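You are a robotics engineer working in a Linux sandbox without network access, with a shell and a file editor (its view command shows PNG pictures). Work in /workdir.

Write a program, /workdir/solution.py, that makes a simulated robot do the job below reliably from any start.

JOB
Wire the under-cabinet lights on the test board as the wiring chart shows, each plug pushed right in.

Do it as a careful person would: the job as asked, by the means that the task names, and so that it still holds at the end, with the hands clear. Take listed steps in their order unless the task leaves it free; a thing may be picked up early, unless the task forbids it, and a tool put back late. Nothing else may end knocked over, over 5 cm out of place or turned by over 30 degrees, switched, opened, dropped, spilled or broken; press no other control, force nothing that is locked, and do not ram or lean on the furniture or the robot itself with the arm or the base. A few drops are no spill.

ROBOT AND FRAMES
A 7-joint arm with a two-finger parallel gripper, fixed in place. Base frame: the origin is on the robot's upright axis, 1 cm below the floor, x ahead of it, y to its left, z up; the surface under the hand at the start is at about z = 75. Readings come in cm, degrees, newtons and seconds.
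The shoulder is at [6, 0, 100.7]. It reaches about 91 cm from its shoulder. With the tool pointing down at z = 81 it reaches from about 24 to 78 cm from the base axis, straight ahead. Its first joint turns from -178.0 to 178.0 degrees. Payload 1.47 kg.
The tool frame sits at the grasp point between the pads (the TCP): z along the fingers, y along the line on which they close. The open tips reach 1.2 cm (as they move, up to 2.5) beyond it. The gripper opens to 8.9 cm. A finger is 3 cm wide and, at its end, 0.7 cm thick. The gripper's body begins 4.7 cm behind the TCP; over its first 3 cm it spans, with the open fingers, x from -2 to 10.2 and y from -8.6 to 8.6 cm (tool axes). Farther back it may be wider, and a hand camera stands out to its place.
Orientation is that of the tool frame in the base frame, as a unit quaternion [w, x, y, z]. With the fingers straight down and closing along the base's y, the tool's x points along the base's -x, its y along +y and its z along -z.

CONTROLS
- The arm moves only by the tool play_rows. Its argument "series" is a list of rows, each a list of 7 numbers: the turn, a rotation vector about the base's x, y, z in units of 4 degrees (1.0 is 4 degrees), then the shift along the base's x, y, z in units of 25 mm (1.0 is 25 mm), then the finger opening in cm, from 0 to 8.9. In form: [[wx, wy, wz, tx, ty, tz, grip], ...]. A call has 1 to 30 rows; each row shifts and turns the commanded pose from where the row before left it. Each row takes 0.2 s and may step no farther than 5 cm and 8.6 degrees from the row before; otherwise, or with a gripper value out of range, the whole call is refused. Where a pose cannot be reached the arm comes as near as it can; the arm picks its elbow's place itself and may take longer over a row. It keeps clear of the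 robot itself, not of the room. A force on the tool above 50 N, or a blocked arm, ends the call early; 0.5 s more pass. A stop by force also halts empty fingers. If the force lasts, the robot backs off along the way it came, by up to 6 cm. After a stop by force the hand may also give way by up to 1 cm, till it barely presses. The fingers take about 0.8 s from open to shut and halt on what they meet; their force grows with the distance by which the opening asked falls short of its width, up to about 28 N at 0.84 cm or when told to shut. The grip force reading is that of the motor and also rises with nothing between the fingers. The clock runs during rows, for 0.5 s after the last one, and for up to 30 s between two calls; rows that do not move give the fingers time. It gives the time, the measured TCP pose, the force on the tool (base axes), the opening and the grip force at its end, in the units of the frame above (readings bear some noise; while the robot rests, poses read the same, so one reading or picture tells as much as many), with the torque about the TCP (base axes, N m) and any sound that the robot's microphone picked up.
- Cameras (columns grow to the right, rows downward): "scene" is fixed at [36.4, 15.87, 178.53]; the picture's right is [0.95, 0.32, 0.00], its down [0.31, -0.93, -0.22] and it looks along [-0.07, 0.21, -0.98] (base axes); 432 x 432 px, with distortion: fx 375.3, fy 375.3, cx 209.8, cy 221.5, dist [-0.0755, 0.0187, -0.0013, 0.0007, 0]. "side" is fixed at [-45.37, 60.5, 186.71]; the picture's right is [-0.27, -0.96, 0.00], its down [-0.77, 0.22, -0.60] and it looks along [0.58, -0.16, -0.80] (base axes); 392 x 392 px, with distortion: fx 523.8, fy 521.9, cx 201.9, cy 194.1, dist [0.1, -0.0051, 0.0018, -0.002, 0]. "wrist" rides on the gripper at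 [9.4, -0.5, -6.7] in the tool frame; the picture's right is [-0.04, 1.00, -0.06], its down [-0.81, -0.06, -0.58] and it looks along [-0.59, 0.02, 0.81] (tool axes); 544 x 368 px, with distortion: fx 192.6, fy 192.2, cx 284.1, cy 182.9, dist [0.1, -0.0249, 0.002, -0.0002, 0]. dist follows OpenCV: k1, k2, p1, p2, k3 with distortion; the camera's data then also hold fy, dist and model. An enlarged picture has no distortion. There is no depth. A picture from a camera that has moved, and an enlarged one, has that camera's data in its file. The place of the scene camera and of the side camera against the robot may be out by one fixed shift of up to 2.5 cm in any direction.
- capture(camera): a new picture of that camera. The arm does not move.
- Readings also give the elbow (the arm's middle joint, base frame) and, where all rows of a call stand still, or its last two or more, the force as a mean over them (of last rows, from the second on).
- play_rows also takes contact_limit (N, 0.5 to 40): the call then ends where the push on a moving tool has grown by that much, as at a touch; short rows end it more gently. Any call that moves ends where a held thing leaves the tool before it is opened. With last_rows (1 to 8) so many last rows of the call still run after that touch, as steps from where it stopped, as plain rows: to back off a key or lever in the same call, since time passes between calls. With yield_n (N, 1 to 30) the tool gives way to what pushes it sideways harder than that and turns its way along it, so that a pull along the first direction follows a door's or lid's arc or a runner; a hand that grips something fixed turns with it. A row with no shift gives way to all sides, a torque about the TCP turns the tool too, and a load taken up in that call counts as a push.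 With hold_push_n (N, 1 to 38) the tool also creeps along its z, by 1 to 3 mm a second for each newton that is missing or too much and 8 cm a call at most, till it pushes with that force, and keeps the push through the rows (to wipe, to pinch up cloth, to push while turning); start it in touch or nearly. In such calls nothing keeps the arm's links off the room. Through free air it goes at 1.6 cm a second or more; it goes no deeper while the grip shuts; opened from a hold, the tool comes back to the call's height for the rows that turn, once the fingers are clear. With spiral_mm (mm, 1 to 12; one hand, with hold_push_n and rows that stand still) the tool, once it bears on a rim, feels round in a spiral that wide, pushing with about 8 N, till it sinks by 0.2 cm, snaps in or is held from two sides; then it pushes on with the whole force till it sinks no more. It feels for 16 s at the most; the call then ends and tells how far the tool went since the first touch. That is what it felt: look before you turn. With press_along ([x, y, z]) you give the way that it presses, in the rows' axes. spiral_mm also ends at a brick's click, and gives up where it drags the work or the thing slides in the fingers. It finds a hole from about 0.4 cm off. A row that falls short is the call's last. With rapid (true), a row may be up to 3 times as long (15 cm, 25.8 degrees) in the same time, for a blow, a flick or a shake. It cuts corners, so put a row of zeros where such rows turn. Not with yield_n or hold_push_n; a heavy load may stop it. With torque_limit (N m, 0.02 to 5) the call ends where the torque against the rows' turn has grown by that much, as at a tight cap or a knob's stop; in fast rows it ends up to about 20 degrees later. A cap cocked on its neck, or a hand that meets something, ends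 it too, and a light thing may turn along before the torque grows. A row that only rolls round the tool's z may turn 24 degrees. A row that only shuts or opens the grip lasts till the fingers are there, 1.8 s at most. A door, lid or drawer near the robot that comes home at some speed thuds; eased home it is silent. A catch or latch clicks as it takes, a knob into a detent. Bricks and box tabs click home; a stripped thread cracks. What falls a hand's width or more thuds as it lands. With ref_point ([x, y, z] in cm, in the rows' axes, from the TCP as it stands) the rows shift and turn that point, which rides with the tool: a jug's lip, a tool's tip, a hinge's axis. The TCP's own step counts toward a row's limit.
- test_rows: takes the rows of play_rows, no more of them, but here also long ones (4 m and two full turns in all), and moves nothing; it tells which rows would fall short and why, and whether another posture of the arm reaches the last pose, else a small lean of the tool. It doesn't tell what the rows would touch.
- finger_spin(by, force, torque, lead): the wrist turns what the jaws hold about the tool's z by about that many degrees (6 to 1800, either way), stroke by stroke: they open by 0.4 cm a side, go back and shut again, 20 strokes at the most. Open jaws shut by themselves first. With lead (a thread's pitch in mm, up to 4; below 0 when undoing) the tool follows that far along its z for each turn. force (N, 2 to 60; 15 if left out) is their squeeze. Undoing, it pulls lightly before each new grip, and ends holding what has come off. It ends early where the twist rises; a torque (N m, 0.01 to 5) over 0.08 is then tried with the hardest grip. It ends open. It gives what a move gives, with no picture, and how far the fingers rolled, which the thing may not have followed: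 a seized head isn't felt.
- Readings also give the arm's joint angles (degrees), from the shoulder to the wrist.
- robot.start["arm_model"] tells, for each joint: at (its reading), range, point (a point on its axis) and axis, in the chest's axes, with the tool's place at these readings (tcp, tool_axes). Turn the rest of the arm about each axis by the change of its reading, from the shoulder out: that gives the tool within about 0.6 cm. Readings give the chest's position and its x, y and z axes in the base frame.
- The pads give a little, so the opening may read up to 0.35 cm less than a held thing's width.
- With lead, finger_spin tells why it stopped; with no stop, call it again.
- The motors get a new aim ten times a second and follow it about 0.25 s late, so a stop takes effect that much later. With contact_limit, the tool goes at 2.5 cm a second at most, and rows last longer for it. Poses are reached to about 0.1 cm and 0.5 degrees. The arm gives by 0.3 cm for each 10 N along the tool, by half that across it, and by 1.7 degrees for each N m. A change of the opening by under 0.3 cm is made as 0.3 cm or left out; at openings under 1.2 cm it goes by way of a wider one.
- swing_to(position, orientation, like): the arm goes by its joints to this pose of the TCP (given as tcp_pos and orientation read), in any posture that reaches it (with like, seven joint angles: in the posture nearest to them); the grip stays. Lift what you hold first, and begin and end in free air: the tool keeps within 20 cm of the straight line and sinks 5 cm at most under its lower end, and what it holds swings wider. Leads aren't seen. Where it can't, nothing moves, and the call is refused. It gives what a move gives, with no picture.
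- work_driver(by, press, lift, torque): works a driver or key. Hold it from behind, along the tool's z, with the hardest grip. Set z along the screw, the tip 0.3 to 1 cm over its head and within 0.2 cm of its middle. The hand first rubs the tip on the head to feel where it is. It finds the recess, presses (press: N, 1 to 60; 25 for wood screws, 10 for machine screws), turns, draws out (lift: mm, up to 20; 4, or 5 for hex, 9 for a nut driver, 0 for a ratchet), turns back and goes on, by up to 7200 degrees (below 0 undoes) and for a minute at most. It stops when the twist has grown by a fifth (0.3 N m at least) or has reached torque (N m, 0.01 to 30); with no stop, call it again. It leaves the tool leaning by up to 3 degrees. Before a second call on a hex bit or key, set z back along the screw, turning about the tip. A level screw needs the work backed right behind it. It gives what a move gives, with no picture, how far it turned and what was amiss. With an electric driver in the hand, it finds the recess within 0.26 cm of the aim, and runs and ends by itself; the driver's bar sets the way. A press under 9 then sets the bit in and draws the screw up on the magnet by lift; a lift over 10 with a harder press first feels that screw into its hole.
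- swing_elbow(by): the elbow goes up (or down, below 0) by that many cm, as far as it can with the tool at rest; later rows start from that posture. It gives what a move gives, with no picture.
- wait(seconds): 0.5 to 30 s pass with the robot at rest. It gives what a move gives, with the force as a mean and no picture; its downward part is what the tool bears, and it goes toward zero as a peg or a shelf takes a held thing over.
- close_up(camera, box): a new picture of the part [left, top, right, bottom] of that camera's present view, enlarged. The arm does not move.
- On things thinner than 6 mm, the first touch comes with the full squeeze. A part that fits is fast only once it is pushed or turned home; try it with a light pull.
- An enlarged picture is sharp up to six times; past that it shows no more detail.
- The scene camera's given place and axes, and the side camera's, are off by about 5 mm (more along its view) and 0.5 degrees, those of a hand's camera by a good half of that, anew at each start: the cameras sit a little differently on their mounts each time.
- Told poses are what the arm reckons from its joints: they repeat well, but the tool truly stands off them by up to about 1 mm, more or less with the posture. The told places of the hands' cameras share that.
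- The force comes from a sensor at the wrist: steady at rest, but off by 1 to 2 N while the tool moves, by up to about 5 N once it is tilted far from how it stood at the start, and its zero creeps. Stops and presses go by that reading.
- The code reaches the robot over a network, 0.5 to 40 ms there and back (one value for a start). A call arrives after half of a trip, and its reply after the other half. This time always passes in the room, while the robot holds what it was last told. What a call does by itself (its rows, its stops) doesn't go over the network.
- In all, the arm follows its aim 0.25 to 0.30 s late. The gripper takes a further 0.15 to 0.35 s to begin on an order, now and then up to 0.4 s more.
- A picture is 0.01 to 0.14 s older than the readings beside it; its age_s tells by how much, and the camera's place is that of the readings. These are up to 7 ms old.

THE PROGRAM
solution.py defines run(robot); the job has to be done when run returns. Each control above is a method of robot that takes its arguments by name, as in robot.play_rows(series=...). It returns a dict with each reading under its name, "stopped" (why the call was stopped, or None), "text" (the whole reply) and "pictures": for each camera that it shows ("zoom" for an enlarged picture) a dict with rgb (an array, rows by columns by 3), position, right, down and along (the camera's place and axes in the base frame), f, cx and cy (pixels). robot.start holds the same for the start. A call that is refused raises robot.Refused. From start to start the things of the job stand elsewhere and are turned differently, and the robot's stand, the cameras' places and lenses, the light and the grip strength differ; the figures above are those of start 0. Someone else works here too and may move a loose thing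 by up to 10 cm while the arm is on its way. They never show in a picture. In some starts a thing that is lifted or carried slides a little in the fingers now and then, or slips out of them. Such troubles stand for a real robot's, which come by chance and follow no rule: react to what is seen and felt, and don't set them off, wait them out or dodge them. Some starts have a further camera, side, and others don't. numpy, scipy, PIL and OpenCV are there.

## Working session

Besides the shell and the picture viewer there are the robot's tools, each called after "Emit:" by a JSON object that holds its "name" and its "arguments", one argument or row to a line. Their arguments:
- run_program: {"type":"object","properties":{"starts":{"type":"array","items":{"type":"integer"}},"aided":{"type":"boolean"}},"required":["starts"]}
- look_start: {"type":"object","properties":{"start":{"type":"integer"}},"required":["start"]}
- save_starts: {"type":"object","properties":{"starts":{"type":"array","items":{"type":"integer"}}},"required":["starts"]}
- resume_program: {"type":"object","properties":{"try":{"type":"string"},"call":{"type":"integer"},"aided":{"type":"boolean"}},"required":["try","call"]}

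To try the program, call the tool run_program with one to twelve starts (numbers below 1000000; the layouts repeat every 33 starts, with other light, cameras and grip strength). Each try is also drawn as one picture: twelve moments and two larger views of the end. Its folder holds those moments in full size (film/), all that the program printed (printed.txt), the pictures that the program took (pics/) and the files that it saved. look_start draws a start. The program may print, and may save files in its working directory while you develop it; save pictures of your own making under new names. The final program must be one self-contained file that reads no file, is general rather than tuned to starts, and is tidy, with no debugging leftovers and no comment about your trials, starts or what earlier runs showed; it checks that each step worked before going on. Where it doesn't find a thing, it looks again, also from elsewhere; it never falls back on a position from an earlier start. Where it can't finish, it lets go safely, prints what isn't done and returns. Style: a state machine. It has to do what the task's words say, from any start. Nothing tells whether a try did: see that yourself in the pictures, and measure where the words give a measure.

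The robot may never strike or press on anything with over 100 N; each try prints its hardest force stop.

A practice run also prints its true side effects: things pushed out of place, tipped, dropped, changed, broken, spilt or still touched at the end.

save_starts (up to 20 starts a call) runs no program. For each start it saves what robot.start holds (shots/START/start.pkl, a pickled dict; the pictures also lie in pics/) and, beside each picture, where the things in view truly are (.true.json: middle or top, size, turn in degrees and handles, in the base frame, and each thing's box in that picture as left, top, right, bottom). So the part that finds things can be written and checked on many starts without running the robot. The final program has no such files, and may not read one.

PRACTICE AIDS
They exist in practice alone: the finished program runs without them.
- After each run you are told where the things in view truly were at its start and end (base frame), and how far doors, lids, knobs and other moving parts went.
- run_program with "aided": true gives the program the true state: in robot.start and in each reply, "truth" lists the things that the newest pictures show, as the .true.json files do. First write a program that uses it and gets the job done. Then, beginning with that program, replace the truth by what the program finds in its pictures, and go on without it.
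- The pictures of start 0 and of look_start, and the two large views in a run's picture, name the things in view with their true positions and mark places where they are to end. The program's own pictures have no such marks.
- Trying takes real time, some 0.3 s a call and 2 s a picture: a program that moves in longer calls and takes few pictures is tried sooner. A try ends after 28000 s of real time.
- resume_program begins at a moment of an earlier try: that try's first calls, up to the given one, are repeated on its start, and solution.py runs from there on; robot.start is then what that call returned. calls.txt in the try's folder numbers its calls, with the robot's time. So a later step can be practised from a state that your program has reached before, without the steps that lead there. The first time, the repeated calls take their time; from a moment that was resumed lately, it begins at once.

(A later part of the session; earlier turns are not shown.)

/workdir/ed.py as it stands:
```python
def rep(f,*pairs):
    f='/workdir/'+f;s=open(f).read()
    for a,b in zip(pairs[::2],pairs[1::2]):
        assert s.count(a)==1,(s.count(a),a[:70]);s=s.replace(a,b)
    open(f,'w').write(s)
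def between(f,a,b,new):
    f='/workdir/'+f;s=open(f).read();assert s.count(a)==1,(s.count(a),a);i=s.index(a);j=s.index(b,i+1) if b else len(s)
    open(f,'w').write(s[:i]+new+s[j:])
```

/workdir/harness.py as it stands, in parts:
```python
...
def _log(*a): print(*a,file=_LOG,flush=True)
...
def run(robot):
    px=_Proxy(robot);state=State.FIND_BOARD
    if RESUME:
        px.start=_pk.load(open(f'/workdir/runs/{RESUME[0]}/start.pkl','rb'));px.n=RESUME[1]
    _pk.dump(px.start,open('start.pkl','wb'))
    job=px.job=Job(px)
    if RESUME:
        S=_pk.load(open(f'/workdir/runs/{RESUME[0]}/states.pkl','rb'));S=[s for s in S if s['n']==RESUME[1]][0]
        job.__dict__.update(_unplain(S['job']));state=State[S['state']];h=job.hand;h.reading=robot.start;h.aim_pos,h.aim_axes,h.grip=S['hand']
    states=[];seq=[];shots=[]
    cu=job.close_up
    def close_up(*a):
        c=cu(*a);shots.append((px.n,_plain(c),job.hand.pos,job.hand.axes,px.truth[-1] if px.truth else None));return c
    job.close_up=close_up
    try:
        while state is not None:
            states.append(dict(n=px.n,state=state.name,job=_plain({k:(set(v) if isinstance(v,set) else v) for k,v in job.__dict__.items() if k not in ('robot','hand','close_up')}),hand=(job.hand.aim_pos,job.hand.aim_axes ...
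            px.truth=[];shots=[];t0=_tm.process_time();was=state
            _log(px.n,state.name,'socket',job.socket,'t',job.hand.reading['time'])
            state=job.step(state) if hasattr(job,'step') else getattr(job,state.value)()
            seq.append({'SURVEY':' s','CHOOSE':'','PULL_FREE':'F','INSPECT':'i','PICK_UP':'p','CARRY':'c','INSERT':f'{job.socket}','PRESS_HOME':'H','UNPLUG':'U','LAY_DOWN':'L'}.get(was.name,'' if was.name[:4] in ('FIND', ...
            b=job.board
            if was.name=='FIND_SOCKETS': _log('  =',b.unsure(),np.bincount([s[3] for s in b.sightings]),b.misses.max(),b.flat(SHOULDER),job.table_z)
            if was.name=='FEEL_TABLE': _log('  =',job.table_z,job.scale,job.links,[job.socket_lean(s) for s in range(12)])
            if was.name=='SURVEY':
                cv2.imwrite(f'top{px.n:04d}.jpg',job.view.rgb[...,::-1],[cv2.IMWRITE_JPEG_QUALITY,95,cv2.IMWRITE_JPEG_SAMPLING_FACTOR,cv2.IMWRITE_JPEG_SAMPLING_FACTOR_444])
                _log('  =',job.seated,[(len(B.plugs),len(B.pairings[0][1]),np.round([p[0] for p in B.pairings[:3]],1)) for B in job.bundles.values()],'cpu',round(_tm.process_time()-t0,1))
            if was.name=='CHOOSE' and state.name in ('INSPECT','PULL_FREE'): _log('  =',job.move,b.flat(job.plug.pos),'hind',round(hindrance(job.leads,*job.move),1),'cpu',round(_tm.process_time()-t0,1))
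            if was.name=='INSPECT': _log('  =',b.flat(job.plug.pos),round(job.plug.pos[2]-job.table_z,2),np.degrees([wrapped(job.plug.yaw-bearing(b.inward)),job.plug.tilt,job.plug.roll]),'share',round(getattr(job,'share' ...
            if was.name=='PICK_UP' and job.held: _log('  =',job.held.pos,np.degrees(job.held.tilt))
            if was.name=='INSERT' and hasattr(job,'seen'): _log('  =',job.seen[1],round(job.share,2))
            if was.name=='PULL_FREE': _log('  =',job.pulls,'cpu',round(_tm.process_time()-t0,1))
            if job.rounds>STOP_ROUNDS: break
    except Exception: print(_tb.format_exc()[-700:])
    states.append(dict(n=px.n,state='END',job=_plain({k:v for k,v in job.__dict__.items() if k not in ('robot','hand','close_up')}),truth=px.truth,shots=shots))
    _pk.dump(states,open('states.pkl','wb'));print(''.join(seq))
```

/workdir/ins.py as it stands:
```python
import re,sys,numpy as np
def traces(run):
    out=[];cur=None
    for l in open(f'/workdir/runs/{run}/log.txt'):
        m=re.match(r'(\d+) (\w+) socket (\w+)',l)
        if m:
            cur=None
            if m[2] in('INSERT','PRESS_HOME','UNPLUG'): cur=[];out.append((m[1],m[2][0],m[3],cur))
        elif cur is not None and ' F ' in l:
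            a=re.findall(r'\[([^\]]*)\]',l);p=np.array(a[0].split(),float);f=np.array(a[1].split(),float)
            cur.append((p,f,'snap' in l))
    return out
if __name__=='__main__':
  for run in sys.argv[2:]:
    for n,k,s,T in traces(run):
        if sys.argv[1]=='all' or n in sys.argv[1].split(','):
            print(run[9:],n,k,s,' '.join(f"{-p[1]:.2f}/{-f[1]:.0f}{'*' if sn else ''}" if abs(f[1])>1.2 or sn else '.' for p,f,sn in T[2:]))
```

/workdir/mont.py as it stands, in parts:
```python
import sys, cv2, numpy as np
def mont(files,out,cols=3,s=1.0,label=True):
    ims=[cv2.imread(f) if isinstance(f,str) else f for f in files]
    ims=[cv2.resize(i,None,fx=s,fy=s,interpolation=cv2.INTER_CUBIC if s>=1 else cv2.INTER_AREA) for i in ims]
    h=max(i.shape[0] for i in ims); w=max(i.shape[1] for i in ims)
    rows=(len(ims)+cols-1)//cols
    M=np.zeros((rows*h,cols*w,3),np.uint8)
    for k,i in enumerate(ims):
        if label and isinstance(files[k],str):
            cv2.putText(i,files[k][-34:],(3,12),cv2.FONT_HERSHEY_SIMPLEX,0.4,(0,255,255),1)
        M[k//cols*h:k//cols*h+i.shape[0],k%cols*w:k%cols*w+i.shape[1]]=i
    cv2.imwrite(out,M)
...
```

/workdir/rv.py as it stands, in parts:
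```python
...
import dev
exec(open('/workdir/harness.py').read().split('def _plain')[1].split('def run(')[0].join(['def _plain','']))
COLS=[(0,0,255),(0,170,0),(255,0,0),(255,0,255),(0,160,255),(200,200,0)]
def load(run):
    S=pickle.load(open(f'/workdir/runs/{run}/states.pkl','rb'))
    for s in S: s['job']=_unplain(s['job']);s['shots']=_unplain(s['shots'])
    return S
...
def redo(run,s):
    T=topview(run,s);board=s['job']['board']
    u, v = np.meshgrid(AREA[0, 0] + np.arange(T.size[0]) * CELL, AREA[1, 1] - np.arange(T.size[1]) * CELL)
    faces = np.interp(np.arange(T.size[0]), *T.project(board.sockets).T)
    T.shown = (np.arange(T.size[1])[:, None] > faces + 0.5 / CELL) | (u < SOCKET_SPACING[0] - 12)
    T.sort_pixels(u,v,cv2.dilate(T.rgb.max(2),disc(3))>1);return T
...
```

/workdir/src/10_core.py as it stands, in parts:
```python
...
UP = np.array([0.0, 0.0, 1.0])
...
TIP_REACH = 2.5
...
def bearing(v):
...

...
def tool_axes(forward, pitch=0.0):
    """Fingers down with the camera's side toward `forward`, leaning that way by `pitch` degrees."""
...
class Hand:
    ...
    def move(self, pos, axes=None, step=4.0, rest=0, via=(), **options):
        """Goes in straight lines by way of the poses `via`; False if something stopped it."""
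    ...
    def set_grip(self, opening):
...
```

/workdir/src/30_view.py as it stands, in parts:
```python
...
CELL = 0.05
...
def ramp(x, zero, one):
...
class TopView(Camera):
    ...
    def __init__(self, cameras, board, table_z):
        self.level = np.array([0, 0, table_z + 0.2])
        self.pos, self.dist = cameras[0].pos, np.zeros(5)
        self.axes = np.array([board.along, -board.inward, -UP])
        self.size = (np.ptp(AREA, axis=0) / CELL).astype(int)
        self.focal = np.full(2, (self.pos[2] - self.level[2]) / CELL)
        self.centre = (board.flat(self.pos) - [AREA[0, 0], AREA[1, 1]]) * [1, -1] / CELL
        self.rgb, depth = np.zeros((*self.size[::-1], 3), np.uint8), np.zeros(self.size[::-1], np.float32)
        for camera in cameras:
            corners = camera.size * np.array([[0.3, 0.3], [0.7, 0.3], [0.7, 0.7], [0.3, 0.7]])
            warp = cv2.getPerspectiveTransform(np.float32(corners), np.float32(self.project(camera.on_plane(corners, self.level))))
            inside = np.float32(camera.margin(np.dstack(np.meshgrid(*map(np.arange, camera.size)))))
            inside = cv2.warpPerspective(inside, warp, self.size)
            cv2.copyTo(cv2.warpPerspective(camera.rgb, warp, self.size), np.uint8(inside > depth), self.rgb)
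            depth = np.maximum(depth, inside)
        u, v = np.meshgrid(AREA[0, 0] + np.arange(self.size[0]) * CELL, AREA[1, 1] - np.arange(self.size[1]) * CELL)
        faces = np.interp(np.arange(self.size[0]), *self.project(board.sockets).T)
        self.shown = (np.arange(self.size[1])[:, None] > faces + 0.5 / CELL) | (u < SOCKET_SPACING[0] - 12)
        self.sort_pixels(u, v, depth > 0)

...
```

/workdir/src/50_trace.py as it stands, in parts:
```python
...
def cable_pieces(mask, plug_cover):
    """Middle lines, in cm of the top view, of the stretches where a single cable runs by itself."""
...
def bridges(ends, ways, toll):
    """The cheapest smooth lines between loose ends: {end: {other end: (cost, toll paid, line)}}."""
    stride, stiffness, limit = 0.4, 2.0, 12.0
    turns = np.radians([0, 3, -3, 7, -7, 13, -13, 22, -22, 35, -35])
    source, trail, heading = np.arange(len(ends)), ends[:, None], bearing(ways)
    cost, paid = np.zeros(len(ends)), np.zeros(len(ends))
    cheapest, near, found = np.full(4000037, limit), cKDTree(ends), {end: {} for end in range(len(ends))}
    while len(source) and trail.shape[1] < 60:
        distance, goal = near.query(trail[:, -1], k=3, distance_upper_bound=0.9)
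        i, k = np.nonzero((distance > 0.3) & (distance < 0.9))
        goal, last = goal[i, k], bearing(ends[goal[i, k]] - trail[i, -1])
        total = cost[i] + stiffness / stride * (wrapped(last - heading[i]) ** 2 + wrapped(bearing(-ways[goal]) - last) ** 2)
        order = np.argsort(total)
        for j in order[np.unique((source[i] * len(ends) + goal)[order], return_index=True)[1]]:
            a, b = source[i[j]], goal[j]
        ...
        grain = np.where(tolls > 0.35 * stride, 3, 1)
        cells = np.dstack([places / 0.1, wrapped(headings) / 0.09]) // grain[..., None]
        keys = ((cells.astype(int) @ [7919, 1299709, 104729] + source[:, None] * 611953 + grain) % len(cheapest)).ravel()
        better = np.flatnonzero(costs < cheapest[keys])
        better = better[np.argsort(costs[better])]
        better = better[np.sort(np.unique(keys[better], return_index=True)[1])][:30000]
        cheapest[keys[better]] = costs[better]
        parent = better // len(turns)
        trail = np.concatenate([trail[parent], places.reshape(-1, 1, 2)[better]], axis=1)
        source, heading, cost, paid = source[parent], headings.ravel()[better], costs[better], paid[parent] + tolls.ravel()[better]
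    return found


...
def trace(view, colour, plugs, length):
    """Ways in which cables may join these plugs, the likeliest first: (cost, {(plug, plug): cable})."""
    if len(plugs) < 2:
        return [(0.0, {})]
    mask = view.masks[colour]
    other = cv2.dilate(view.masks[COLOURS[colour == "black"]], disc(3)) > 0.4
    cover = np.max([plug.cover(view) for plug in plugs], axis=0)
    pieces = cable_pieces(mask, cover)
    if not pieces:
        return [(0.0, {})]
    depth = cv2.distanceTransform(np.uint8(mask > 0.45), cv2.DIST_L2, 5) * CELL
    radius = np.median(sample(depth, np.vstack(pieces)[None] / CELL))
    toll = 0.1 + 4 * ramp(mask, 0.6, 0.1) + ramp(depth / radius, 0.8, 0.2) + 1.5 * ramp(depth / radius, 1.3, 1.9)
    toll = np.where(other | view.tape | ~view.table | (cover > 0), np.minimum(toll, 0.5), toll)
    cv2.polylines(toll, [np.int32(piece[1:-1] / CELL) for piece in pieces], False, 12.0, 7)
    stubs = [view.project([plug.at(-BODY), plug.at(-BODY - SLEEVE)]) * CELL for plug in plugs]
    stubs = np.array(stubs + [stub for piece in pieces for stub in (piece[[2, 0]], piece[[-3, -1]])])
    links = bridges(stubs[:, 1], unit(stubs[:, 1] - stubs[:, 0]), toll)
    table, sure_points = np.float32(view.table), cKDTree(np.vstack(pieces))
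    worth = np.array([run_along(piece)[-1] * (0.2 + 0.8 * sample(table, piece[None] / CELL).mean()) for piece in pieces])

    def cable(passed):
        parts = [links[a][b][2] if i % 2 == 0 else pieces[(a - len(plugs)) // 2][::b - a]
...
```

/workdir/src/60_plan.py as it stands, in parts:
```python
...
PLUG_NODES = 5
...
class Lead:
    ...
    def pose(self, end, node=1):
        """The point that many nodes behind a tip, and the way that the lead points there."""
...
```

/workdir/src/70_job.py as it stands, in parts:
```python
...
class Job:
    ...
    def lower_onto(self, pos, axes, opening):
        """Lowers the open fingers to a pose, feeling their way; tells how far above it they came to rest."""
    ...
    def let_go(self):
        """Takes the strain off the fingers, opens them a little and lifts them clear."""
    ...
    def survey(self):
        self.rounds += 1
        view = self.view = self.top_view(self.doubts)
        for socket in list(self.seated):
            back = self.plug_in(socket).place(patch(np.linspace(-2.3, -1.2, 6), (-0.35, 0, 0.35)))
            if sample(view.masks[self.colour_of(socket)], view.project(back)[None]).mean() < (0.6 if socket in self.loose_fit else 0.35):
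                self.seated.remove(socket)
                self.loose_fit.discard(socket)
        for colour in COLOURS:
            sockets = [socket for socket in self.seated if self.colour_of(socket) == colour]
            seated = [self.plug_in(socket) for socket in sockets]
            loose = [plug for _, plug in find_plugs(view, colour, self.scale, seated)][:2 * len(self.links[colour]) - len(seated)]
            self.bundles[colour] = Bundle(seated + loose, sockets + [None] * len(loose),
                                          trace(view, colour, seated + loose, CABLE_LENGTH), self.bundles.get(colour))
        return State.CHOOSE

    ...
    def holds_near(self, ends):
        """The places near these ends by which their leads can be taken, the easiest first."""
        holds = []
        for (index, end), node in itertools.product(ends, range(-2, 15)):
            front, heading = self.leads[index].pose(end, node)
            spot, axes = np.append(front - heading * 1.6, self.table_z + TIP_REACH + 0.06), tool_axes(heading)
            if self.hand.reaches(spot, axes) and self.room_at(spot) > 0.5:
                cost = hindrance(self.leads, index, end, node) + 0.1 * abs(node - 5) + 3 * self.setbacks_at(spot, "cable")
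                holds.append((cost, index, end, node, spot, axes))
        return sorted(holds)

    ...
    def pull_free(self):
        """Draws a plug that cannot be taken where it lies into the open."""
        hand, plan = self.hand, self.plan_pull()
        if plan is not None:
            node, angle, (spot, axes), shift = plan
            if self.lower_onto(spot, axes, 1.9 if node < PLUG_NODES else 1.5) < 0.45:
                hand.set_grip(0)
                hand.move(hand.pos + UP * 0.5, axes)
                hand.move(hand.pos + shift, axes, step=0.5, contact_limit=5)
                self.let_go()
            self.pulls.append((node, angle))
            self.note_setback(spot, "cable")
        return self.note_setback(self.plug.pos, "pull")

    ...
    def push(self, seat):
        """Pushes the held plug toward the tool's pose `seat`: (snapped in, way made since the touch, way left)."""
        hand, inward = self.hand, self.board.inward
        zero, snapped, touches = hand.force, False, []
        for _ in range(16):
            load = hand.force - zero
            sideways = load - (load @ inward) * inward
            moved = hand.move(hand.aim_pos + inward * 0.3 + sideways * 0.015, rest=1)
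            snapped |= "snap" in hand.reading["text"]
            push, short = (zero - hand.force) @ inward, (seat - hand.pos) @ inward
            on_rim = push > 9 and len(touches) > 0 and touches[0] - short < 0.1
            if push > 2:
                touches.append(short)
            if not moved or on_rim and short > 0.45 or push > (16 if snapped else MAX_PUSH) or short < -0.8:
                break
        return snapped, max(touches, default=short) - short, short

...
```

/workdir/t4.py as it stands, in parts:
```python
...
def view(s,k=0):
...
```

```bash
cd /workdir && for d in runs/014*; do echo $d $(stat -c %y $d/start.pkl | cut -c12-19) $(stat -c %y $d/log.txt | cut -c12-19) $(grep -E '^[0-9]+ [A-Z]' $d/log.txt | tail -1); done; ls runs/014_start1; dmesg 2>/dev/null | tail -5; cat /sys/fs/cgroup/memory.events /sys/fs/cgroup/memory.peak 2>/dev/null; ls -l --time-style=full-iso runs/014_start4/top*.jpg | cut -c 38-52,68-
```

```text
runs/014_start1 20:02:32 21:34:58 558 INSPECT socket 0 t 669.8
runs/014_start10 20:01:59 21:35:35 664 FINISH socket 11 t 789.2
runs/014_start17 20:02:16 21:35:31 571 PULL_FREE socket 0 t 686.4
runs/014_start2 20:01:59 20:20:57 574 SURVEY socket 9 t 687.6
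runs/014_start3 20:02:27 21:35:32 583 PULL_FREE socket 7 t 634.8
runs/014_start33 20:01:57 21:34:55 574 PICK_UP socket 8 t 675.4
runs/014_start4 20:02:15 21:37:01 712 FINISH socket 8 t 974.4
runs/014_start5 20:02:31 20:21:39 591 SURVEY socket 9 t 613.7
runs/014_start6 20:02:15 21:35:12 632 INSPECT socket 0 t 673.5
runs/014_start7 20:01:59 21:35:28 617 INSPECT socket 11 t 720.0
runs/014_start8 20:02:16 21:35:13 552 PULL_FREE socket 2 t 669.7
runs/014_start9 20:02:30 21:35:10 591 INSPECT socket 10 t 667.3
log.txt
pics
printed.txt
solution.py
start.pkl
top0090.jpg
top0133.jpg
top0177.jpg
top0218.jpg
top0261.jpg
top0306.jpg
top0350.jpg
top0395.jpg
top0422.jpg
top0468.jpg
top0513.jpg
top0558.jpg
01-04 20:04:57. runs/014_start4/top0104.jpg
01-04 20:06:17. runs/014_start4/top0152.jpg
01-04 20:07:42. runs/014_start4/top0200.jpg
01-04 20:09:18. runs/014_start4/top0249.jpg
01-04 20:11:08. runs/014_start4/top0297.jpg
01-04 20:12:49. runs/014_start4/top0344.jpg
01-04 20:13:58. runs/014_start4/top0391.jpg
01-04 20:15:28. runs/014_start4/top0440.jpg
01-04 20:17:16. runs/014_start4/top0488.jpg
01-04 20:18:54. runs/014_start4/top0536.jpg
01-04 20:19:59. runs/014_start4/top0583.jpg
01-04 20:21:20. runs/014_start4/top0615.jpg
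01-04 21:35:33. runs/014_start4/top0662.jpg
01-04 21:37:01. runs/014_start4/top0712.jpg
```

```bash
cd /workdir && cat > seq.py <<'E'
import re,sys,glob,numpy as np
from ins import traces
for d in sorted(glob.glob(f'/workdir/runs/{sys.argv[1]}*'),key=lambda d:int(d.split('start')[-1])):
    run=d.split('/')[-1];T={n:t for n,k,s,t in traces(run)};out='';k=0;L=open(d+'/log.txt').read().split('\n');st=None;mem=''
    for l in L:
        m=re.match(r'(\d+) (\w+) socket (\w+)',l)
        if m:
            st=m[2]
            if st=='SURVEY': out+=f' [{k}]';k+=1
            if st=='INSERT':
                t=T[m[1]];f=np.array([-x[1][1]>5 for x in t],int);tries=(np.diff(f)>0).sum()
                out+=m[3]+"'"*(tries-1)+('' if any(x[2] for x in t) else '!')
            out+={'PULL_FREE':'F','INSPECT':'i','PICK_UP':'p','CARRY':'c','PRESS_HOME':'H','UNPLUG':'U','LAY_DOWN':'L'}.get(st,'')
        elif st=='SURVEY' and l.startswith('  ='):
            for c,(n,a) in zip('bw',re.findall(r'\((\d+), \d+, array\(\[([^\]]*)\]',l)):
                a=np.array(a.split(','),float)
                if int(n)!=(4 if c=='b' else 8): out+=f'<{c}#{n}>'
                elif len(a)>1 and (a[1]-a[0]<6 or a[0]>5): out+=f'<{c}{a[0]:.0f},{a[1]:.0f}>'
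            if 'MB' in l: mem=l.split('cpu')[1]
    print(run[4:],out.replace('ipc',''),mem)
E
python3 seq.py 014
```

```text
start1  [0]11 [1]3 [2]8 [3]10 [4]2 [5]7 [6]9 [7]F [8]6 [9]4 [10]1 [11]i 
start2  [0]11 [1]8 [2]6 [3]10 [4]4 [5]5 [6]F [7]3 [8]2 [9]1 [10]0 [11]9 [12] 
start3  [0]4 [1]8 [2]11 [3]2 [4]10 [5]5 [6]9 [7]6 [8]0 [9]1 [10]F 
start4  [0]<w0,3>1 [1]<w0,3>0 [2]<w0,3>5 [3]<w0,3>3 [4]<w0,3>6 [5]<w0,3>10 [6]11 [7]4 [8]2 [9]9 [10]F [11]7 [12]8 [13] 
start5  [0]6 [1]3 [2]0 [3]11 [4]5 [5]<b#3> [6]<b14,17>8 [7]<b#3> [8]<b21,21>2 [9]<b20,47>4 [10]<b19,49>1 [11]<b18,36>ip [12] 
start6  [0]<w0,2>5 [1]<w0,2>11 [2]7 [3]9 [4]6 [5]1 [6]4 [7]10 [8]8 [9]3 [10]2 [11]i 
start7  [0]9 [1]3 [2]5 [3]6 [4]10 [5]F [6]7 [7]1 [8]0 [9]F [10]2 [11]4 [12]8 [13]i 
start8  [0]<w0,4>11 [1]<w0,4>0 [2]<w0,4>1 [3]<w0,4>10' [4]<w0,4>9 [5]6 [6]8 [7]7 [8]5 [9]3 [10]4 [11]ip [12]F 
start9  [0]5 [1]6 [2]7 [3]2 [4]9 [5]8 [6]3 [7]4 [8]F [9]1 [10]0 [11]11 [12]i 
start10  [0]2 [1]7 [2]1 [3]10 [4]5 [5]9 [6]8 [7]6 [8]0 [9]4 [10]3 [11]11 [12] 
start17  [0]6 [1]9 [2]3 [3]11 [4]8 [5]4 [6]2'' [7]F [8]F [9]1''''''' [10]F [11]F 
start33  [0]<w0,3>9 [1]<w0,3>7 [2]0 [3]1 [4]2 [5]11 [6]6 [7]5'' [8]F [9]4 [10]10 [11]ip 
```

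```bash
cd /workdir && cat > tv.py <<'E'
import sys,glob,cv2
from mont import mont
ims=[]
for a in sys.argv[1:]:
    run,sel=a.split(':');b,s=run.split('_');F=sorted(glob.glob(f'runs/{b}_start{s}/top*.jpg'))
    for k in sel.split(','):
        im=cv2.imread(F[int(k)])[:760,60:];cv2.putText(im,f'{s} [{k}] {F[int(k)][-8:-4]}',(150,740),0,1.6,(0,0,255),4);ims.append(im)
n=len(ims);cols=1 if n==1 else 2 if n<=4 else 3
mont(ims,'v/a.png',cols,min(0.7,0.9/cols))
E
python3 tv.py 014_5:4,5,8,11 014_8:11 014_17:7,8,9,10
```

```text
(no output)
```

View /workdir/v/a.png

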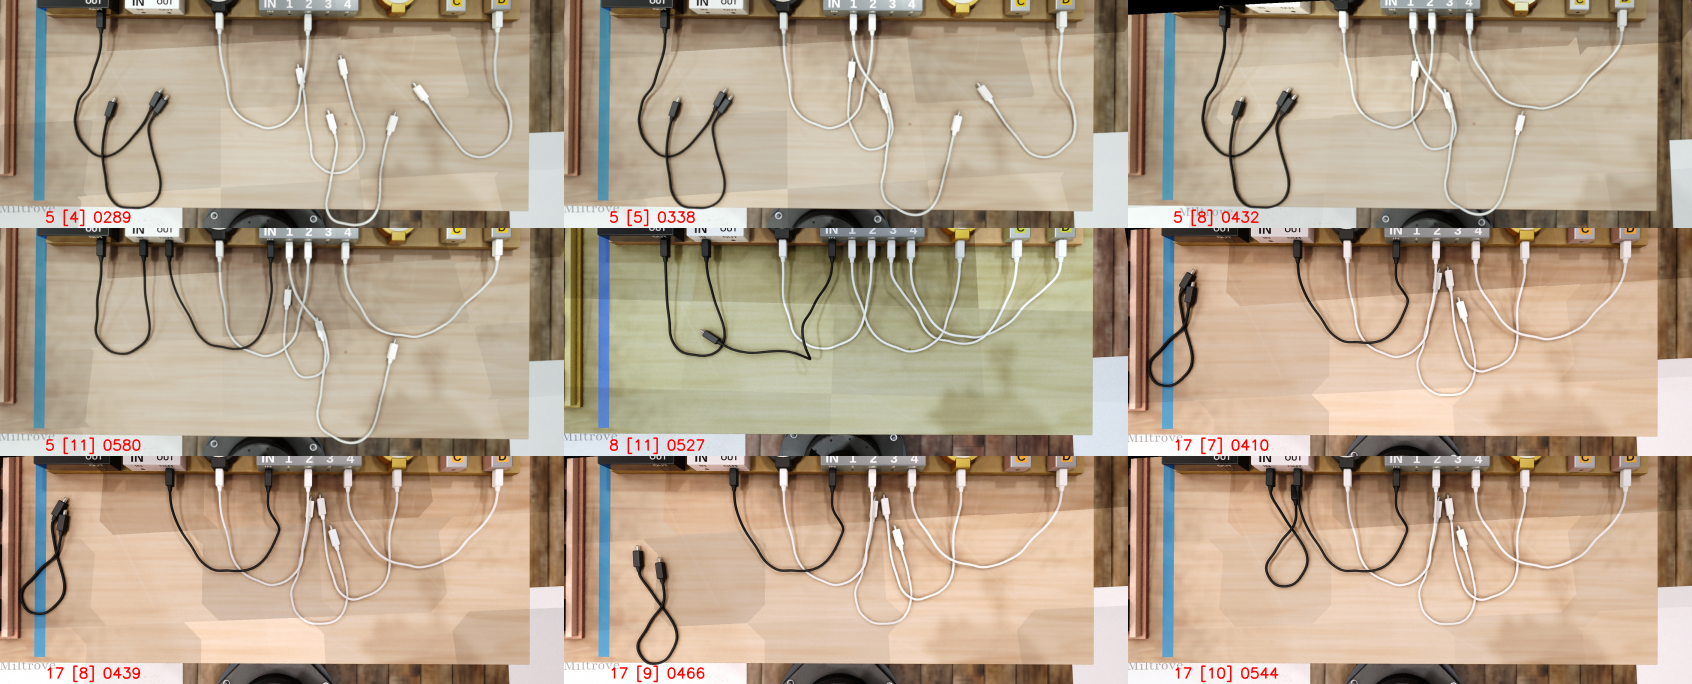

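```bash
cd /workdir && cat > lg.sh <<'E'
#!/bin/bash
# lg.sh batch_start from to
awk -v a=$2 -v b=$3 '{ if ($1 ~ /^[0-9]+$/) n=$1; if (n>=a && n<=b) print }' runs/${1%_*}_start${1#*_}/log.txt | sed -E 's/ +/ /g; s/^ ([0-9]+) [0-9.]+ /\1 /' | cut -c1-170
E
chmod +x lg.sh; ./lg.sh 014_17 410 425; ./lg.sh 014_17 466 480 | grep -E '=|[A-Z]{4}'; python3 ins.py all 014_start17 | tail -2; grep -A70 'INSERT socket 1 ' runs/014_start17/log.txt | grep -m1 =; ./lg.sh 014_5 580 592; ./lg.sh 014_8 527 540
```

```text
410 CHOOSE socket 2 t 477.1
 = (5, 1) [14.7 -4.6] hind 6.0 cpu 0.2
410 PULL_FREE socket 10 t 477.1
411 [ 11.54 -18.63 9.34] F [0. 0.5 1.1] g 1.48 0.0
412 [ 11.61 -18.63 7.28] F [0.2 0.1 0.5] g 1.48 0.1
413 [ 11.57 -18.62 4.15] F [0. 0. 0.7] g 1.48 0.0
414 [ 11.59 -18.64 3.87] F [-0. 0.3 0.7] g 1.48 0.1
415 [ 11.56 -18.59 2.88] F [-0.1 -0.1 1.8] g 1.48 0.1 stopped in row 9: the force on the tool changed by as much as was asked; the commanded pose now lies on the ro
416 [ 11.56 -18.59 2.88] F [-0.1 -0. 1.6] g 1.48 0.1
417 [ 11.64 -18.64 2.93] F [-0.4 0.3 0.7] g 1.48 0.3
418 [ 11.64 -18.63 2.94] F [-0.3 0.4 0.6] g 0.0 22.6
419 [ 11.63 -18.66 3.4 ] F [-0.1 0.2 0.4] g 0.0 23.2
420 [ 5.95 -24.36 3.42] F [-0.1 0.1 0.6] g 0.0 23.2
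421 [ 5.95 -24.38 3.42] F [0.2 0.4 0.5] g 0.0 22.9
422 [ 5.95 -24.38 3.42] F [0.2 0.4 0.4] g 1.27 0.1
423 [ 5.99 -24.42 9.56] F [-0.1 0.2 0.3] g 1.27 0.1
 = [(14, -30)] cpu 3.0
423 SURVEY socket 10 t 510.3
424 [ 9.45 -22.99 46.23] F [ 0.4 -0.3 0.3] g 1.27 0.1
 = [6, 9, 3, 11, 8, 4, 2] [(4, 2, array([ 0. , 19.3, 51.4])), (8, 4, array([ 0. , 13.5, 17.9]))] cpu 11.9
466 CHOOSE socket 0 t 551.5
 = (1, 1) [-24.42 -12.84] hind 1.0 cpu 0.3
466 INSPECT socket 1 t 551.5
 = [-24.5 -12.81] 0.51 [ 3.21 -0.54 -3.86] share 0.86
470 PICK_UP socket 1 t 569.0
 = [ 1.76 -0. -2.06] -0.13873845120765826
476 CARRY socket 1 t 578.4
479 INSERT socket 1 t 588.4
17 366 I 2 . . 2.62/4 2.60/13 . . . . 2.61/4 2.60/11 . . . . 2.43/3 2.27/6 2.14/10 1.89/11 1.68/14* 1.67/22 1.70/2 . .
17 479 I 1 . 2.66/2 2.47/4 2.39/9 . . . 2.70/6 2.68/12 . . . 2.67/6 2.66/12 . . . 2.68/6 2.66/12 . . . 2.70/7 2.69/12 . . . 2.67/6 2.65/11 . . . 2.67/4 2.66/11 . . . 2.52/2 2.42/7 2.30/12 2.19/17 1.84/15* 1.73/21 1.76/5 . .
  = [ 0.02  0.   -0.01] 0.29
580 CHOOSE socket 1 t 586.4
 = (4, 1) [10.99 -7.33] hind 2.0 cpu 0.2
580 INSPECT socket 9 t 586.4
581 [ 1.73 -13.59 9.31] F [ 0. -0.1 -0.1] g 1.72 0.2
583 [ 17.79 -14.86 9.35] F [-0.1 -0. -0.2] g 1.72 0.0
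 = [10.97 -7.24] 0.47 [-5.36 -1.36 -2.39] share 0.74
584 PICK_UP socket 9 t 604.6
585 [10.77 -8.98 9.3 ] F [0.2 0.4 0. ] g 1.72 0.0
586 [10.77 -9.02 7.26] F [ 0.2 0.4 -0.1] g 1.72 0.0
587 [10.82 -8.95 4.2 ] F [0.2 0.7 0.8] g 1.72 0.0
588 [10.73 -8.97 3.88] F [-0.1 0.8 1.4] g 1.72 0.0
589 [10.77 -8.99 3.56] F [-0.2 0.6 1. ] g 1.72 0.0 stopped in row 5: the force on the tool changed by as much as was asked; the commanded pose now lies on the ro
590 [10.76 -8.99 3.57] F [-0. 0.4 0.9] g 1.72 0.0
591 [10.8 -8.98 3.67] F [0. 0. 0.5] g 1.72 0.0
591 SURVEY socket 9 t 613.7
592 [10.79 -9.02 9.45] F [ 0.1 0.2 -0.1] g 1.72 0.2
527 CHOOSE socket 4 t 640.1
 = (1, 1) [-13.31 -14.5 ] hind 2.0 cpu 0.0
527 INSPECT socket 2 t 640.1
528 [-11.99 -24.96 9.34] F [0.7 0.3 0.4] g 1.76 0.0
530 [ -3.34 -11.36 9.39] F [0.5 0.5 0.3] g 1.76 0.1
 = [-13.33 -14.59] 0.49 [57.08 -2.22 -0.91] share 0.7
531 PICK_UP socket 2 t 656.5
532 [-11.8 -15.56 9.26] F [ 0.7 0.6 -0.4] g 1.76 0.0
533 [-11.92 -15.55 7.32] F [0.8 0.3 0.3] g 1.76 0.0
534 [-11.9 -15.54 4.14] F [0.7 0.2 0.4] g 1.76 0.0
535 [-11.93 -15.52 3.95] F [0.7 0.3 0.4] g 1.76 0.1
536 [-11.92 -15.46 3.66] F [0.4 0.2 0.8] g 1.76 0.6 stopped in row 5: the force on the tool changed by as much as was asked; the commanded pose now lies on the ro
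537 [-11.9 -15.57 3.66] F [0.6 0.5 0.7] g 1.76 0.0
538 [-11.84 -15.59 3.74] F [0.5 0.2 0.3] g 1.76 0.1
538 SURVEY socket 2 t 665.6
539 [-11.79 -15.69 9.5 ] F [0.5 0.5 0.6] g 1.76 0.2
540 [ 10.15 -22.84 46.26] F [0.7 0.3 0.3] g 1.76 0.0
 = [11, 0, 1, 10, 9, 6, 8, 7, 5, 3, 4] [(4, 2, array([ 0. , 28.2, 51.6])), (8, 4, array([ 0. , 14.4, 16.2]))] cpu 423.1
```

```bash
cd /workdir && python3 - <<'E'
from ed import *
rep('src/30_view.py','''AREA[1, 1] - np.arange(self.size[1]) * CELL)''','''AREA[1, 1] - np.arange(self.size[1]) * CELL, sparse=True)''')
rep('rv.py','np.arange(T.size[1]) * CELL)','np.arange(T.size[1]) * CELL,sparse=True)',
"    S=pickle.load(open(f'/workdir/runs/{run}/states.pkl','rb'))\n","""    f=open(f'/workdir/runs/{run}/states.pkl','rb');S=[]
    while f.peek(1): S+=pickle.load(f)
""")
rep('src/50_trace.py','np.arange(len(ends)), ends[:, None], bearing(ways)','np.arange(len(ends)), np.float32(ends[:, None]), bearing(ways)',
'np.full(4000037, limit)','np.full(2000003, limit)',
'places.reshape(-1, 1, 2)[better]], axis=1)','places.reshape(-1, 1, 2)[better]], axis=1, dtype=np.float32)',
'''    pieces = cable_pieces(mask, cover)
''','''    remote = cv2.distanceTransform(np.uint8((mask < 0.45) | ~view.table), cv2.DIST_L2, 3) * CELL
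    pieces = cable_pieces(mask * (remote < 8), cover)
''','''np.minimum(toll, 0.5), toll)
''','''np.minimum(toll, 0.5), toll) + 4 * ramp(remote, 6, 9)
''')
f='src/70_job.py'
rep(f,'''            on_rim = push > 9 and len(touches) > 0 and touches[0] - short < 0.1
            if push > 2:
''','''            on_rim = push > 10 and len(touches) > 0 and touches[0] - short < 0.007 * push
            if push > 1.5:
''','''            front, heading = self.leads[index].pose(end, node)
            spot, axes = np.append(front - heading * 1.6, self.table_z + TIP_REACH + 0.06), tool_axes(heading)
''','''            middle = np.mean([self.leads[index].pose(end, node + k)[0] for k in range(4)], axis=0)
            spot, axes = np.append(middle, self.table_z + TIP_REACH + 0.06), tool_axes(self.leads[index].pose(end, node)[1])
''','''            if self.lower_onto(spot, axes, 1.9 if node < PLUG_NODES else 1.5) < 0.45:
                hand.set_grip(0)
                hand.move(hand.pos + UP * 0.5, axes)
                hand.move(hand.pos + shift, axes, step=0.5, contact_limit=5)
                self.let_go()
''','''            if self.lower_onto(spot, axes, 1.9) < (0.45 if node < PLUG_NODES else 0.15) or self.lower_onto(spot, axes, 3.0) < 0.45:
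                hand.set_grip(0)
                if hand.gap > 0.05:
                    hand.move(hand.pos + UP * 0.5, axes)
                    hand.move(hand.pos + shift, axes, step=0.5, contact_limit=5)
                self.let_go()
''','''        self.rounds += 1
''','''        self.rounds, self.view = self.rounds + 1, None
''')
rep('harness.py',"    states=[];seq","""    class _St:
        f=open('states.pkl','wb')
        def append(s,x): _pk.dump([x],s.f);s.f.flush()
    states=_St();last=None;seq""","    _pk.dump(states,open('states.pkl','wb'));print(''.join(seq))","""    if last:
        b=job.board;pairs=set();dep={}
        for T in last:
            for i,t in enumerate(T[:-2]):
                if t['name'].endswith('lead') and all('plug' in x['name'] for x in T[i+1:i+3]):
                    so=[]
                    for x in T[i+1:i+3]:
                        d=np.array(x['centre'])-b.sockets+b.inward*1.215*job.scale;k=int(np.linalg.norm(d,axis=1).argmin())
                        so.append(k if np.linalg.norm(d[k])<1 else -1);dep[k]=round(float(d[k]@b.inward),1)
                    pairs.add(tuple(sorted(so)))
        _log('RESULT',sorted(pairs),'depth',min(dep.values()),max(dep.values()))
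""","            if was.name=='SURVEY':\n","            if was.name=='SURVEY':\n                last=px.truth\n",
"for B in job.bundles.values()],'cpu',round(_tm.process_time()-t0,1))","for B in job.bundles.values()],'cpu',round(_tm.process_time()-t0,1),__import__('resource').getrusage(0).ru_maxrss//1024,'MB')")
rep('seq.py',"    print(run","    if L[-2].startswith('RESULT'): mem+=' '+L[-2][7:].replace('[(0, 1), (2, 4), (3, 6), (5, 9), (7, 10), (8, 11)]','OK')\n    print(run")
E
python3 t17.py | grep -v '^$' | cut -c1-130 | head -16; ./build.sh 34
```

```text
import peak 94 now 94 0.7
load peak 106 now 105 0.7
board peak 142 now 121 3.1
view peak 208 now 208 3.6
plugs peak 209 now 209 4.0
trace peak 241 now 200 6.2
plugs peak 241 now 200 7.0
trace peak 248 now 249 9.3
choose peak 279 now 269 18.6
         2068268 function calls (2060770 primitive calls) in 8.690 seconds
   Ordered by: cumulative time
   List reduced from 438 to 12 due to restriction <12>
   ncalls  tottime  percall  cumtime  percall filename:lineno(function)
        1    0.001    0.001    6.014    6.014 /workdir/src/70_job.py:229(survey)
        2    0.084    0.042    4.270    2.135 /workdir/src/50_trace.py:112(trace)
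        2    1.884    0.942    2.886    1.443 /workdir/src/50_trace.py:37(bridges)
1700 solution.py
```

Emit:
{"name": "run_program", "arguments": {
  "starts": [11,12,13,14,15,16,17],
  "aided": true
}}

```text
start 11: the program ran to its end; ended at 617 s after 608 calls; force stops 0; side effects: none; picture: runs/015_start11/film.png
truly, at the start (base frame, cm): black lead middle [12.5, 56.3, 75.1]; black lead plug middle [20.0, 63.4, 75.4], turned -70.0 degrees; black lead plug middle [22.3, 59.2, 75.4], turned -94.0 degrees; black lead middle [19.0, 48.0, 75.1]; black lead plug middle [31.0, 55.3, 75.4], turned -92.0 degrees; black lead plug middle [27.0, 43.3, 75.4], turned -74.0 degrees; white lead middle [30.2, 37.6, 75.1]; white lead plug middle [38.5, 43.8, 75.4], turned -71.0 degrees; white lead plug middle [41.8, 40.0, 75.4], turned -66.0 degrees; white lead middle [42.3, 30.1, 75.1]; white lead plug middle [50.8, 32.1, 75.4], turned -103.0 degrees; white lead plug middle [54.2, 28.4, 75.4], turned -86.0 degrees; white lead middle [56.5, 8.6, 75.1]; white lead plug middle [55.8, 18.3, 75.4], turned -18.0 degrees; white lead plug middle [61.9, 19.5, 75.4], turned -15.0 degrees; white lead middle [61.5, -0.5, 75.1]
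truly, at the end (base frame, cm): black lead middle [25.8, 48.1, 76.4]; black lead plug middle [28.9, 59.1, 77.9], turned -48.0 degrees; black lead plug middle [33.4, 54.1, 77.9], turned -48.0 degrees; black lead middle [34.5, 37.8, 76.4]; black lead plug middle [36.1, 51.0, 77.9], turned -48.0 degrees; black lead plug middle [46.7, 39.1, 77.8], turned -48.0 degrees; white lead middle [38.2, 32.9, 76.3]; white lead plug middle [41.4, 45.1, 77.8], turned -48.0 degrees; white lead plug middle [50.7, 34.6, 77.8], turned -48.0 degrees; white lead middle [46.9, 24.2, 76.3]; white lead plug middle [48.7, 36.8, 77.8], turned -48.0 degrees; white lead plug middle [60.1, 24.2, 77.8], turned -49.0 degrees; white lead middle [53.3, 17.8, 76.3]; white lead plug middle [52.7, 32.4, 77.8], turned -48.0 degrees; white lead plug middle [66.3, 17.7, 77.8], turned -48.0 degrees; white lead middle [55.7, 15.9, 76.7]
All six leads are plugged in as the chart shows.

start 12: the program ran to its end; ended at 1021 s after 1096 calls; force stops 1, the hardest at 70 N; side effects: none; picture: runs/015_start12/film.png
truly, at the start (base frame, cm): black lead middle [19.0, 58.8, 74.4]; black lead plug middle [17.5, 66.4, 74.7], turned -22.0 degrees; black lead plug middle [19.4, 71.0, 74.7], turned 11.0 degrees; black lead middle [15.7, 43.9, 74.4]; black lead plug middle [25.3, 49.7, 74.7], turned -68.0 degrees; black lead plug middle [26.7, 42.9, 74.8], turned -81.0 degrees; white lead middle [26.7, 41.9, 74.4]; white lead plug middle [34.2, 50.5, 74.7], turned -60.0 degrees; white lead plug middle [37.9, 44.3, 74.7], turned -60.0 degrees; white lead middle [44.6, 31.3, 74.6]; white lead plug middle [42.9, 39.5, 74.7], turned -11.0 degrees; white lead plug middle [48.2, 43.6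, 74.7], turned -8.0 degrees; white lead middle [50.0, 27.7, 74.4]; white lead plug middle [56.0, 34.6, 74.7], turned -49.0 degrees; white lead plug middle [58.1, 33.0, 74.7], turned -40.0 degrees; white lead middle [45.4, 12.0, 74.4]
truly, at the end (base frame, cm): black lead middle [22.7, 62.8, 75.9]; black lead plug middle [31.3, 67.3, 77.2], turned -48.0 degrees; black lead plug middle [26.8, 72.1, 77.2], turned -47.0 degrees; black lead middle [31.9, 52.6, 76.0]; black lead plug middle [34.2, 64.2, 77.2], turned -47.0 degrees; black lead plug middle [44.8, 52.5, 77.1], turned -47.0 degrees; white lead middle [36.5, 46.1, 75.4]; white lead plug middle [39.5, 58.4, 77.1], turned -47.0 degrees; white lead plug middle [48.9, 48.1, 77.2], turned -48.0 degrees; white lead middle [34.3, 45.6, 75.2]; white lead plug middle [32.5, 57.7, 74.7], turned -21.0 degrees; white lead plug middle [47.0, 50.4, 77.2], turned -47.0 degrees; white lead middle [51.5, 32.4, 75.5]; white lead plug middle [51.1, 45.9, 77.2], turned -47.0 degrees; white lead plug middle [64.9, 31.5, 77.2], turned -47.0 degrees; white lead middle [55.1, 28.5, 75.6]

start 13: the program ran to its end; ended at 635 s after 614 calls; force stops 0; side effects: none; picture: runs/015_start13/film.png
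truly, at the start (base frame, cm): black lead middle [-12.6, 54.1, 73.1]; black lead plug middle [-0.8, 60.5, 73.6], turned -98.0 degrees; black lead plug middle [-4.2, 49.9, 73.6], turned -79.0 degrees; black lead middle [8.1, 44.6, 73.4]; black lead plug middle [9.9, 55.5, 73.6], turned -28.0 degrees; black lead plug middle [16.3, 52.4, 73.6], turned -28.0 degrees; white lead middle [14.1, 37.2, 73.4]; white lead plug middle [19.0, 46.0, 73.6], turned -55.0 degrees; white lead plug middle [24.1, 43.7, 73.6], turned -37.0 degrees; white lead middle [27.7, 36.7, 73.4]; white lead plug middle [37.5, 43.7, 73.6], turned -80.0 degrees; white lead plug middle [37.6, 35.2, 73.6], turned -73.0 degrees; white lead middle [28.8, 23.8, 73.3]; white lead plug middle [30.2, 37.9, 73.6], turned -6.0 degrees; white lead plug middle [39.7, 25.4, 73.6], turned -55.0 degrees; white lead middle [37.3, 16.7, 73.3]
truly, at the end (base frame, cm): black lead middle [10.1, 57.4, 74.6]; black lead plug middle [13.5, 68.0, 76.1], turned -42.0 degrees; black lead plug middle [18.6, 63.6, 76.1], turned -41.0 degrees; black lead middle [22.7, 49.0, 74.9]; black lead plug middle [33.5, 50.3, 76.1], turned -41.0 degrees; black lead plug middle [21.7, 60.8, 76.1], turned -41.0 degrees; white lead middle [25.9, 43.0, 74.4]; white lead plug middle [27.6, 55.6, 76.0], turned -41.0 degrees; white lead plug middle [38.0, 46.3, 76.0], turned -42.0 degrees; white lead middle [36.2, 35.0, 74.4]; white lead plug middle [35.8, 48.3, 76.0], turned -41.0 degrees; white lead plug middle [48.6, 37.1, 76.0], turned -42.0 degrees; white lead middle [41.4, 30.7, 74.4]; white lead plug middle [40.3, 44.3, 76.0], turned -41.0 degrees; white lead plug middle [55.5, 31.3, 76.1], turned -42.0 degrees; white lead middle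 [45.6, 27.6, 74.7]
All six leads are plugged in as the chart shows.

start 14: the program ran to its end; ended at 1134 s after 1268 calls; force stops 2, the hardest at 83 N; side effects: none; picture: runs/015_start14/film.png
truly, at the start (base frame, cm): black lead middle [8.0, 49.6, 73.5]; black lead plug middle [14.2, 60.9, 73.8], turned -39.0 degrees; black lead plug middle [15.7, 52.6, 73.8], turned -17.0 degrees; black lead middle [15.8, 37.2, 73.6]; black lead plug middle [22.5, 49.5, 73.8], turned -40.0 degrees; black lead plug middle [26.2, 36.7, 73.8], turned -48.0 degrees; white lead middle [22.8, 34.9, 73.5]; white lead plug middle [32.0, 41.7, 73.8], turned -72.0 degrees; white lead plug middle [34.2, 34.8, 73.8], turned -72.0 degrees; white lead middle [27.3, 19.9, 73.5]; white lead plug middle [35.5, 27.6, 73.8], turned -47.0 degrees; white lead plug middle [38.6, 18.1, 73.8], turned -84.0 degrees; white lead middle [44.0, 11.1, 73.5]; white lead plug middle [45.0, 21.3, 73.8], turned -5.0 degrees; white lead plug middle [52.3, 19.1, 73.8], turned -52.0 degrees; white lead middle [40.7, 0.7, 73.4]
truly, at the end (base frame, cm): black lead middle [18.7, 50.4, 74.7]; black lead plug middle [24.1, 59.7, 76.2], turned -46.0 degrees; black lead plug middle [28.7, 55.0, 76.2], turned -46.0 degrees; black lead middle [33.1, 37.5, 77.5]; black lead plug middle [31.6, 51.9, 76.2], turned -45.0 degrees; black lead plug middle [42.5, 40.5, 76.2], turned -46.0 degrees; white lead middle [34.3, 33.8, 74.6]; white lead plug middle [37.1, 46.2, 76.2], turned -46.0 degrees; white lead plug middle [46.7, 36.0, 76.2], turned -46.0 degrees; white lead middle [49.0, 20.2, 75.0]; white lead plug middle [48.9, 33.9, 76.2], turned -46.0 degrees; white lead plug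 middle [62.8, 19.7, 76.2], turned -47.0 degrees; white lead middle [42.5, 29.7, 77.1]; white lead plug middle [44.6, 38.3, 76.2], turned -45.0 degrees; white lead plug middle [56.4, 26.0, 76.2], turned -48.0 degrees; white lead middle [52.8, 17.0, 75.4]

start 15: the program ran to its end; ended at 709 s after 720 calls; force stops 0; side effects: none; picture: runs/015_start15/film.png
truly, at the start (base frame, cm): black lead middle [12.5, 50.2, 74.5]; black lead plug middle [17.4, 58.9, 74.8], turned -58.0 degrees; black lead plug middle [24.6, 53.4, 74.8], turned -61.0 degrees; black lead middle [25.9, 35.8, 74.5]; black lead plug middle [22.0, 45.5, 74.8], turned -5.0 degrees; black lead plug middle [33.9, 46.5, 74.8], turned -27.0 degrees; white lead middle [31.9, 27.2, 74.5]; white lead plug middle [37.9, 37.4, 74.8], turned -67.0 degrees; white lead plug middle [42.6, 30.4, 74.8], turned -56.0 degrees; white lead middle [38.5, 18.6, 74.5]; white lead plug middle [43.3, 28.0, 74.8], turned -44.0 degrees; white lead plug middle [48.2, 24.2, 74.8], turned -44.0 degrees; white lead middle [49.6, 18.0, 74.7]; white lead plug middle [51.7, 30.4, 74.8], turned -41.0 degrees; white lead plug middle [60.4, 22.1, 74.8], turned -33.0 degrees; white lead middle [57.0, 5.8, 74.6]
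truly, at the end (base frame, cm): black lead middle [20.4, 48.1, 75.8]; black lead plug middle [24.5, 58.2, 77.3], turned -41.0 degrees; black lead plug middle [29.6, 53.8, 77.3], turned -41.0 degrees; black lead middle [31.6, 38.4, 76.0]; black lead plug middle [32.6, 51.1, 77.3], turned -41.0 degrees; black lead plug middle [44.5, 40.3, 77.3], turned -41.0 degrees; white lead middle [37.3, 34.8, 77.1]; white lead plug middle [48.9, 36.4, 77.2], turned -43.0 degrees; white lead plug middle [38.6, 45.8, 77.3], turned -41.0 degrees; white lead middle [58.6, 20.0, 76.6]; white lead plug middle [71.8, 17.1, 77.2], turned -44.0 degrees; white lead plug middle [53.5, 32.4, 77.2], turned -40.0 degrees; white lead middle [51.0, 24.0, 77.2]; white lead plug middle [46.8, 38.4, 77.2], turned -40.0 degrees; white lead plug middle [59.5, 27.2, 77.2], turned -41.0 degrees; white lead middle [56.4, 19.9, 76.7]
All six leads are plugged in as the chart shows.

start 16: the program ran to its end; ended at 1444 s after 1517 calls; force stops 0; side effects: none; picture: runs/015_start16/film.png
truly, at the start (base frame, cm): black lead middle [6.8, 50.6, 74.3]; black lead plug middle [8.3, 62.9, 74.5], turned -21.0 degrees; black lead plug middle [15.7, 56.3, 74.5], turned -31.0 degrees; black lead middle [13.1, 50.0, 74.4]; black lead plug middle [21.0, 61.4, 74.5], turned -20.0 degrees; black lead plug middle [20.7, 51.4, 74.5], turned -43.0 degrees; white lead middle [26.2, 35.1, 74.4]; white lead plug middle [24.1, 44.9, 74.5], turned -23.0 degrees; white lead plug middle [31.6, 46.3, 74.5], turned 0.0 degrees; white lead middle [34.1, 38.9, 74.4]; white lead plug middle [41.4, 47.6, 74.5], turned -50.0 degrees; white lead plug middle [41.7, 44.5, 74.5], turned -38.0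 degrees; white lead middle [41.7, 34.7, 74.1]; white lead plug middle [52.6, 40.0, 74.5], turned -70.0 degrees; white lead plug middle [52.0, 29.0, 74.5], turned -104.0 degrees; white lead middle [55.1, 10.8, 74.1]
truly, at the end (base frame, cm): black lead middle [14.5, 58.8, 75.5]; black lead plug middle [18.6, 68.8, 77.0], turned -38.0 degrees; black lead plug middle [23.6, 64.8, 77.0], turned -38.0 degrees; black lead middle [26.4, 49.6, 75.3]; black lead plug middle [27.0, 62.2, 76.9], turned -38.0 degrees; black lead plug middle [39.2, 52.5, 76.9], turned -40.0 degrees; white lead middle [36.5, 43.9, 75.9]; white lead plug middle [33.2, 57.3, 77.0], turned -37.0 degrees; white lead plug middle [44.2, 48.5, 76.9], turned -51.0 degrees; white lead middle [42.3, 42.3, 75.7]; white lead plug middle [55.0, 39.8, 76.9], turned -38.0 degrees; white lead plug middle [41.7, 50.5, 77.0], turned -38.0 degrees; white lead middle [51.9, 34.0, 75.8]; white lead plug middle [48.8, 44.6, 77.0], turned -41.0 degrees; white lead plug middle [67.7, 30.1, 76.9], turned -41.0 degrees; white lead middle [48.8, 32.3, 76.5]

start 17: the program ran to its end; ended at 1145 s after 1217 calls; force stops 2, the hardest at 63 N; side effects: none; picture: runs/015_start17/film.png
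truly, at the start (base frame, cm): black lead middle [18.0, 61.5, 73.5]; black lead plug middle [26.3, 64.7, 73.8], turned -59.0 degrees; black lead plug middle [27.7, 66.6, 73.8], turned -81.0 degrees; black lead middle [22.4, 44.6, 73.7]; black lead plug middle [27.7, 56.8, 73.8], turned -32.0 degrees; black lead plug middle [30.6, 47.0, 73.9], turned -66.0 degrees; white lead middle [32.0, 44.9, 73.6]; white lead plug middle [41.8, 51.2, 73.8], turned -76.0 degrees; white lead plug middle [43.5, 44.2, 73.8], turned -77.0 degrees; white lead middle [44.8, 25.6, 73.4]; white lead plug middle [53.6, 34.4, 73.8], turned -60.0 degrees; white lead plug middle [52.5, 28.3, 73.8], turned -35.0 degrees; white lead middle [47.5, 21.6, 73.6]; white lead plug middle [55.1, 33.0, 73.8], turned -48.0 degrees; white lead plug middle [57.2, 21.7, 73.8], turned -36.0 degrees; white lead middle [58.3, -1.8, 73.4]
truly, at the end (base frame, cm): black lead middle [29.7, 57.9, 74.3]; black lead plug middle [36.4, 63.0, 76.1], turned -53.0 degrees; black lead plug middle [40.5, 58.0, 76.2], turned -53.0 degrees; black lead middle [41.3, 41.3, 74.5]; black lead plug middle [43.0, 54.4, 76.2], turned -51.0 degrees; black lead plug middle [52.9, 42.4, 76.3], turned -53.0 degrees; white lead middle [45.7, 34.9, 75.0]; white lead plug middle [48.1, 48.3, 76.3], turned -48.0 degrees; white lead plug middle [56.7, 37.4, 76.2], turned -51.0 degrees; white lead middle [54.0, 21.9, 74.1]; white lead plug middle [48.0, 26.9, 73.8], turned 27.0 degrees; white lead plug middle [58.8, 35.0, 76.3], turned -50.0 degrees; white lead middle [51.7, 27.6, 75.4]; white lead plug middle [54.8, 39.9, 76.3], turned -52.0 degrees; white lead plug middle [65.4, 26.6, 76.3], turned -54.0 degrees; white lead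 middle [60.9, 17.4, 75.0]
```

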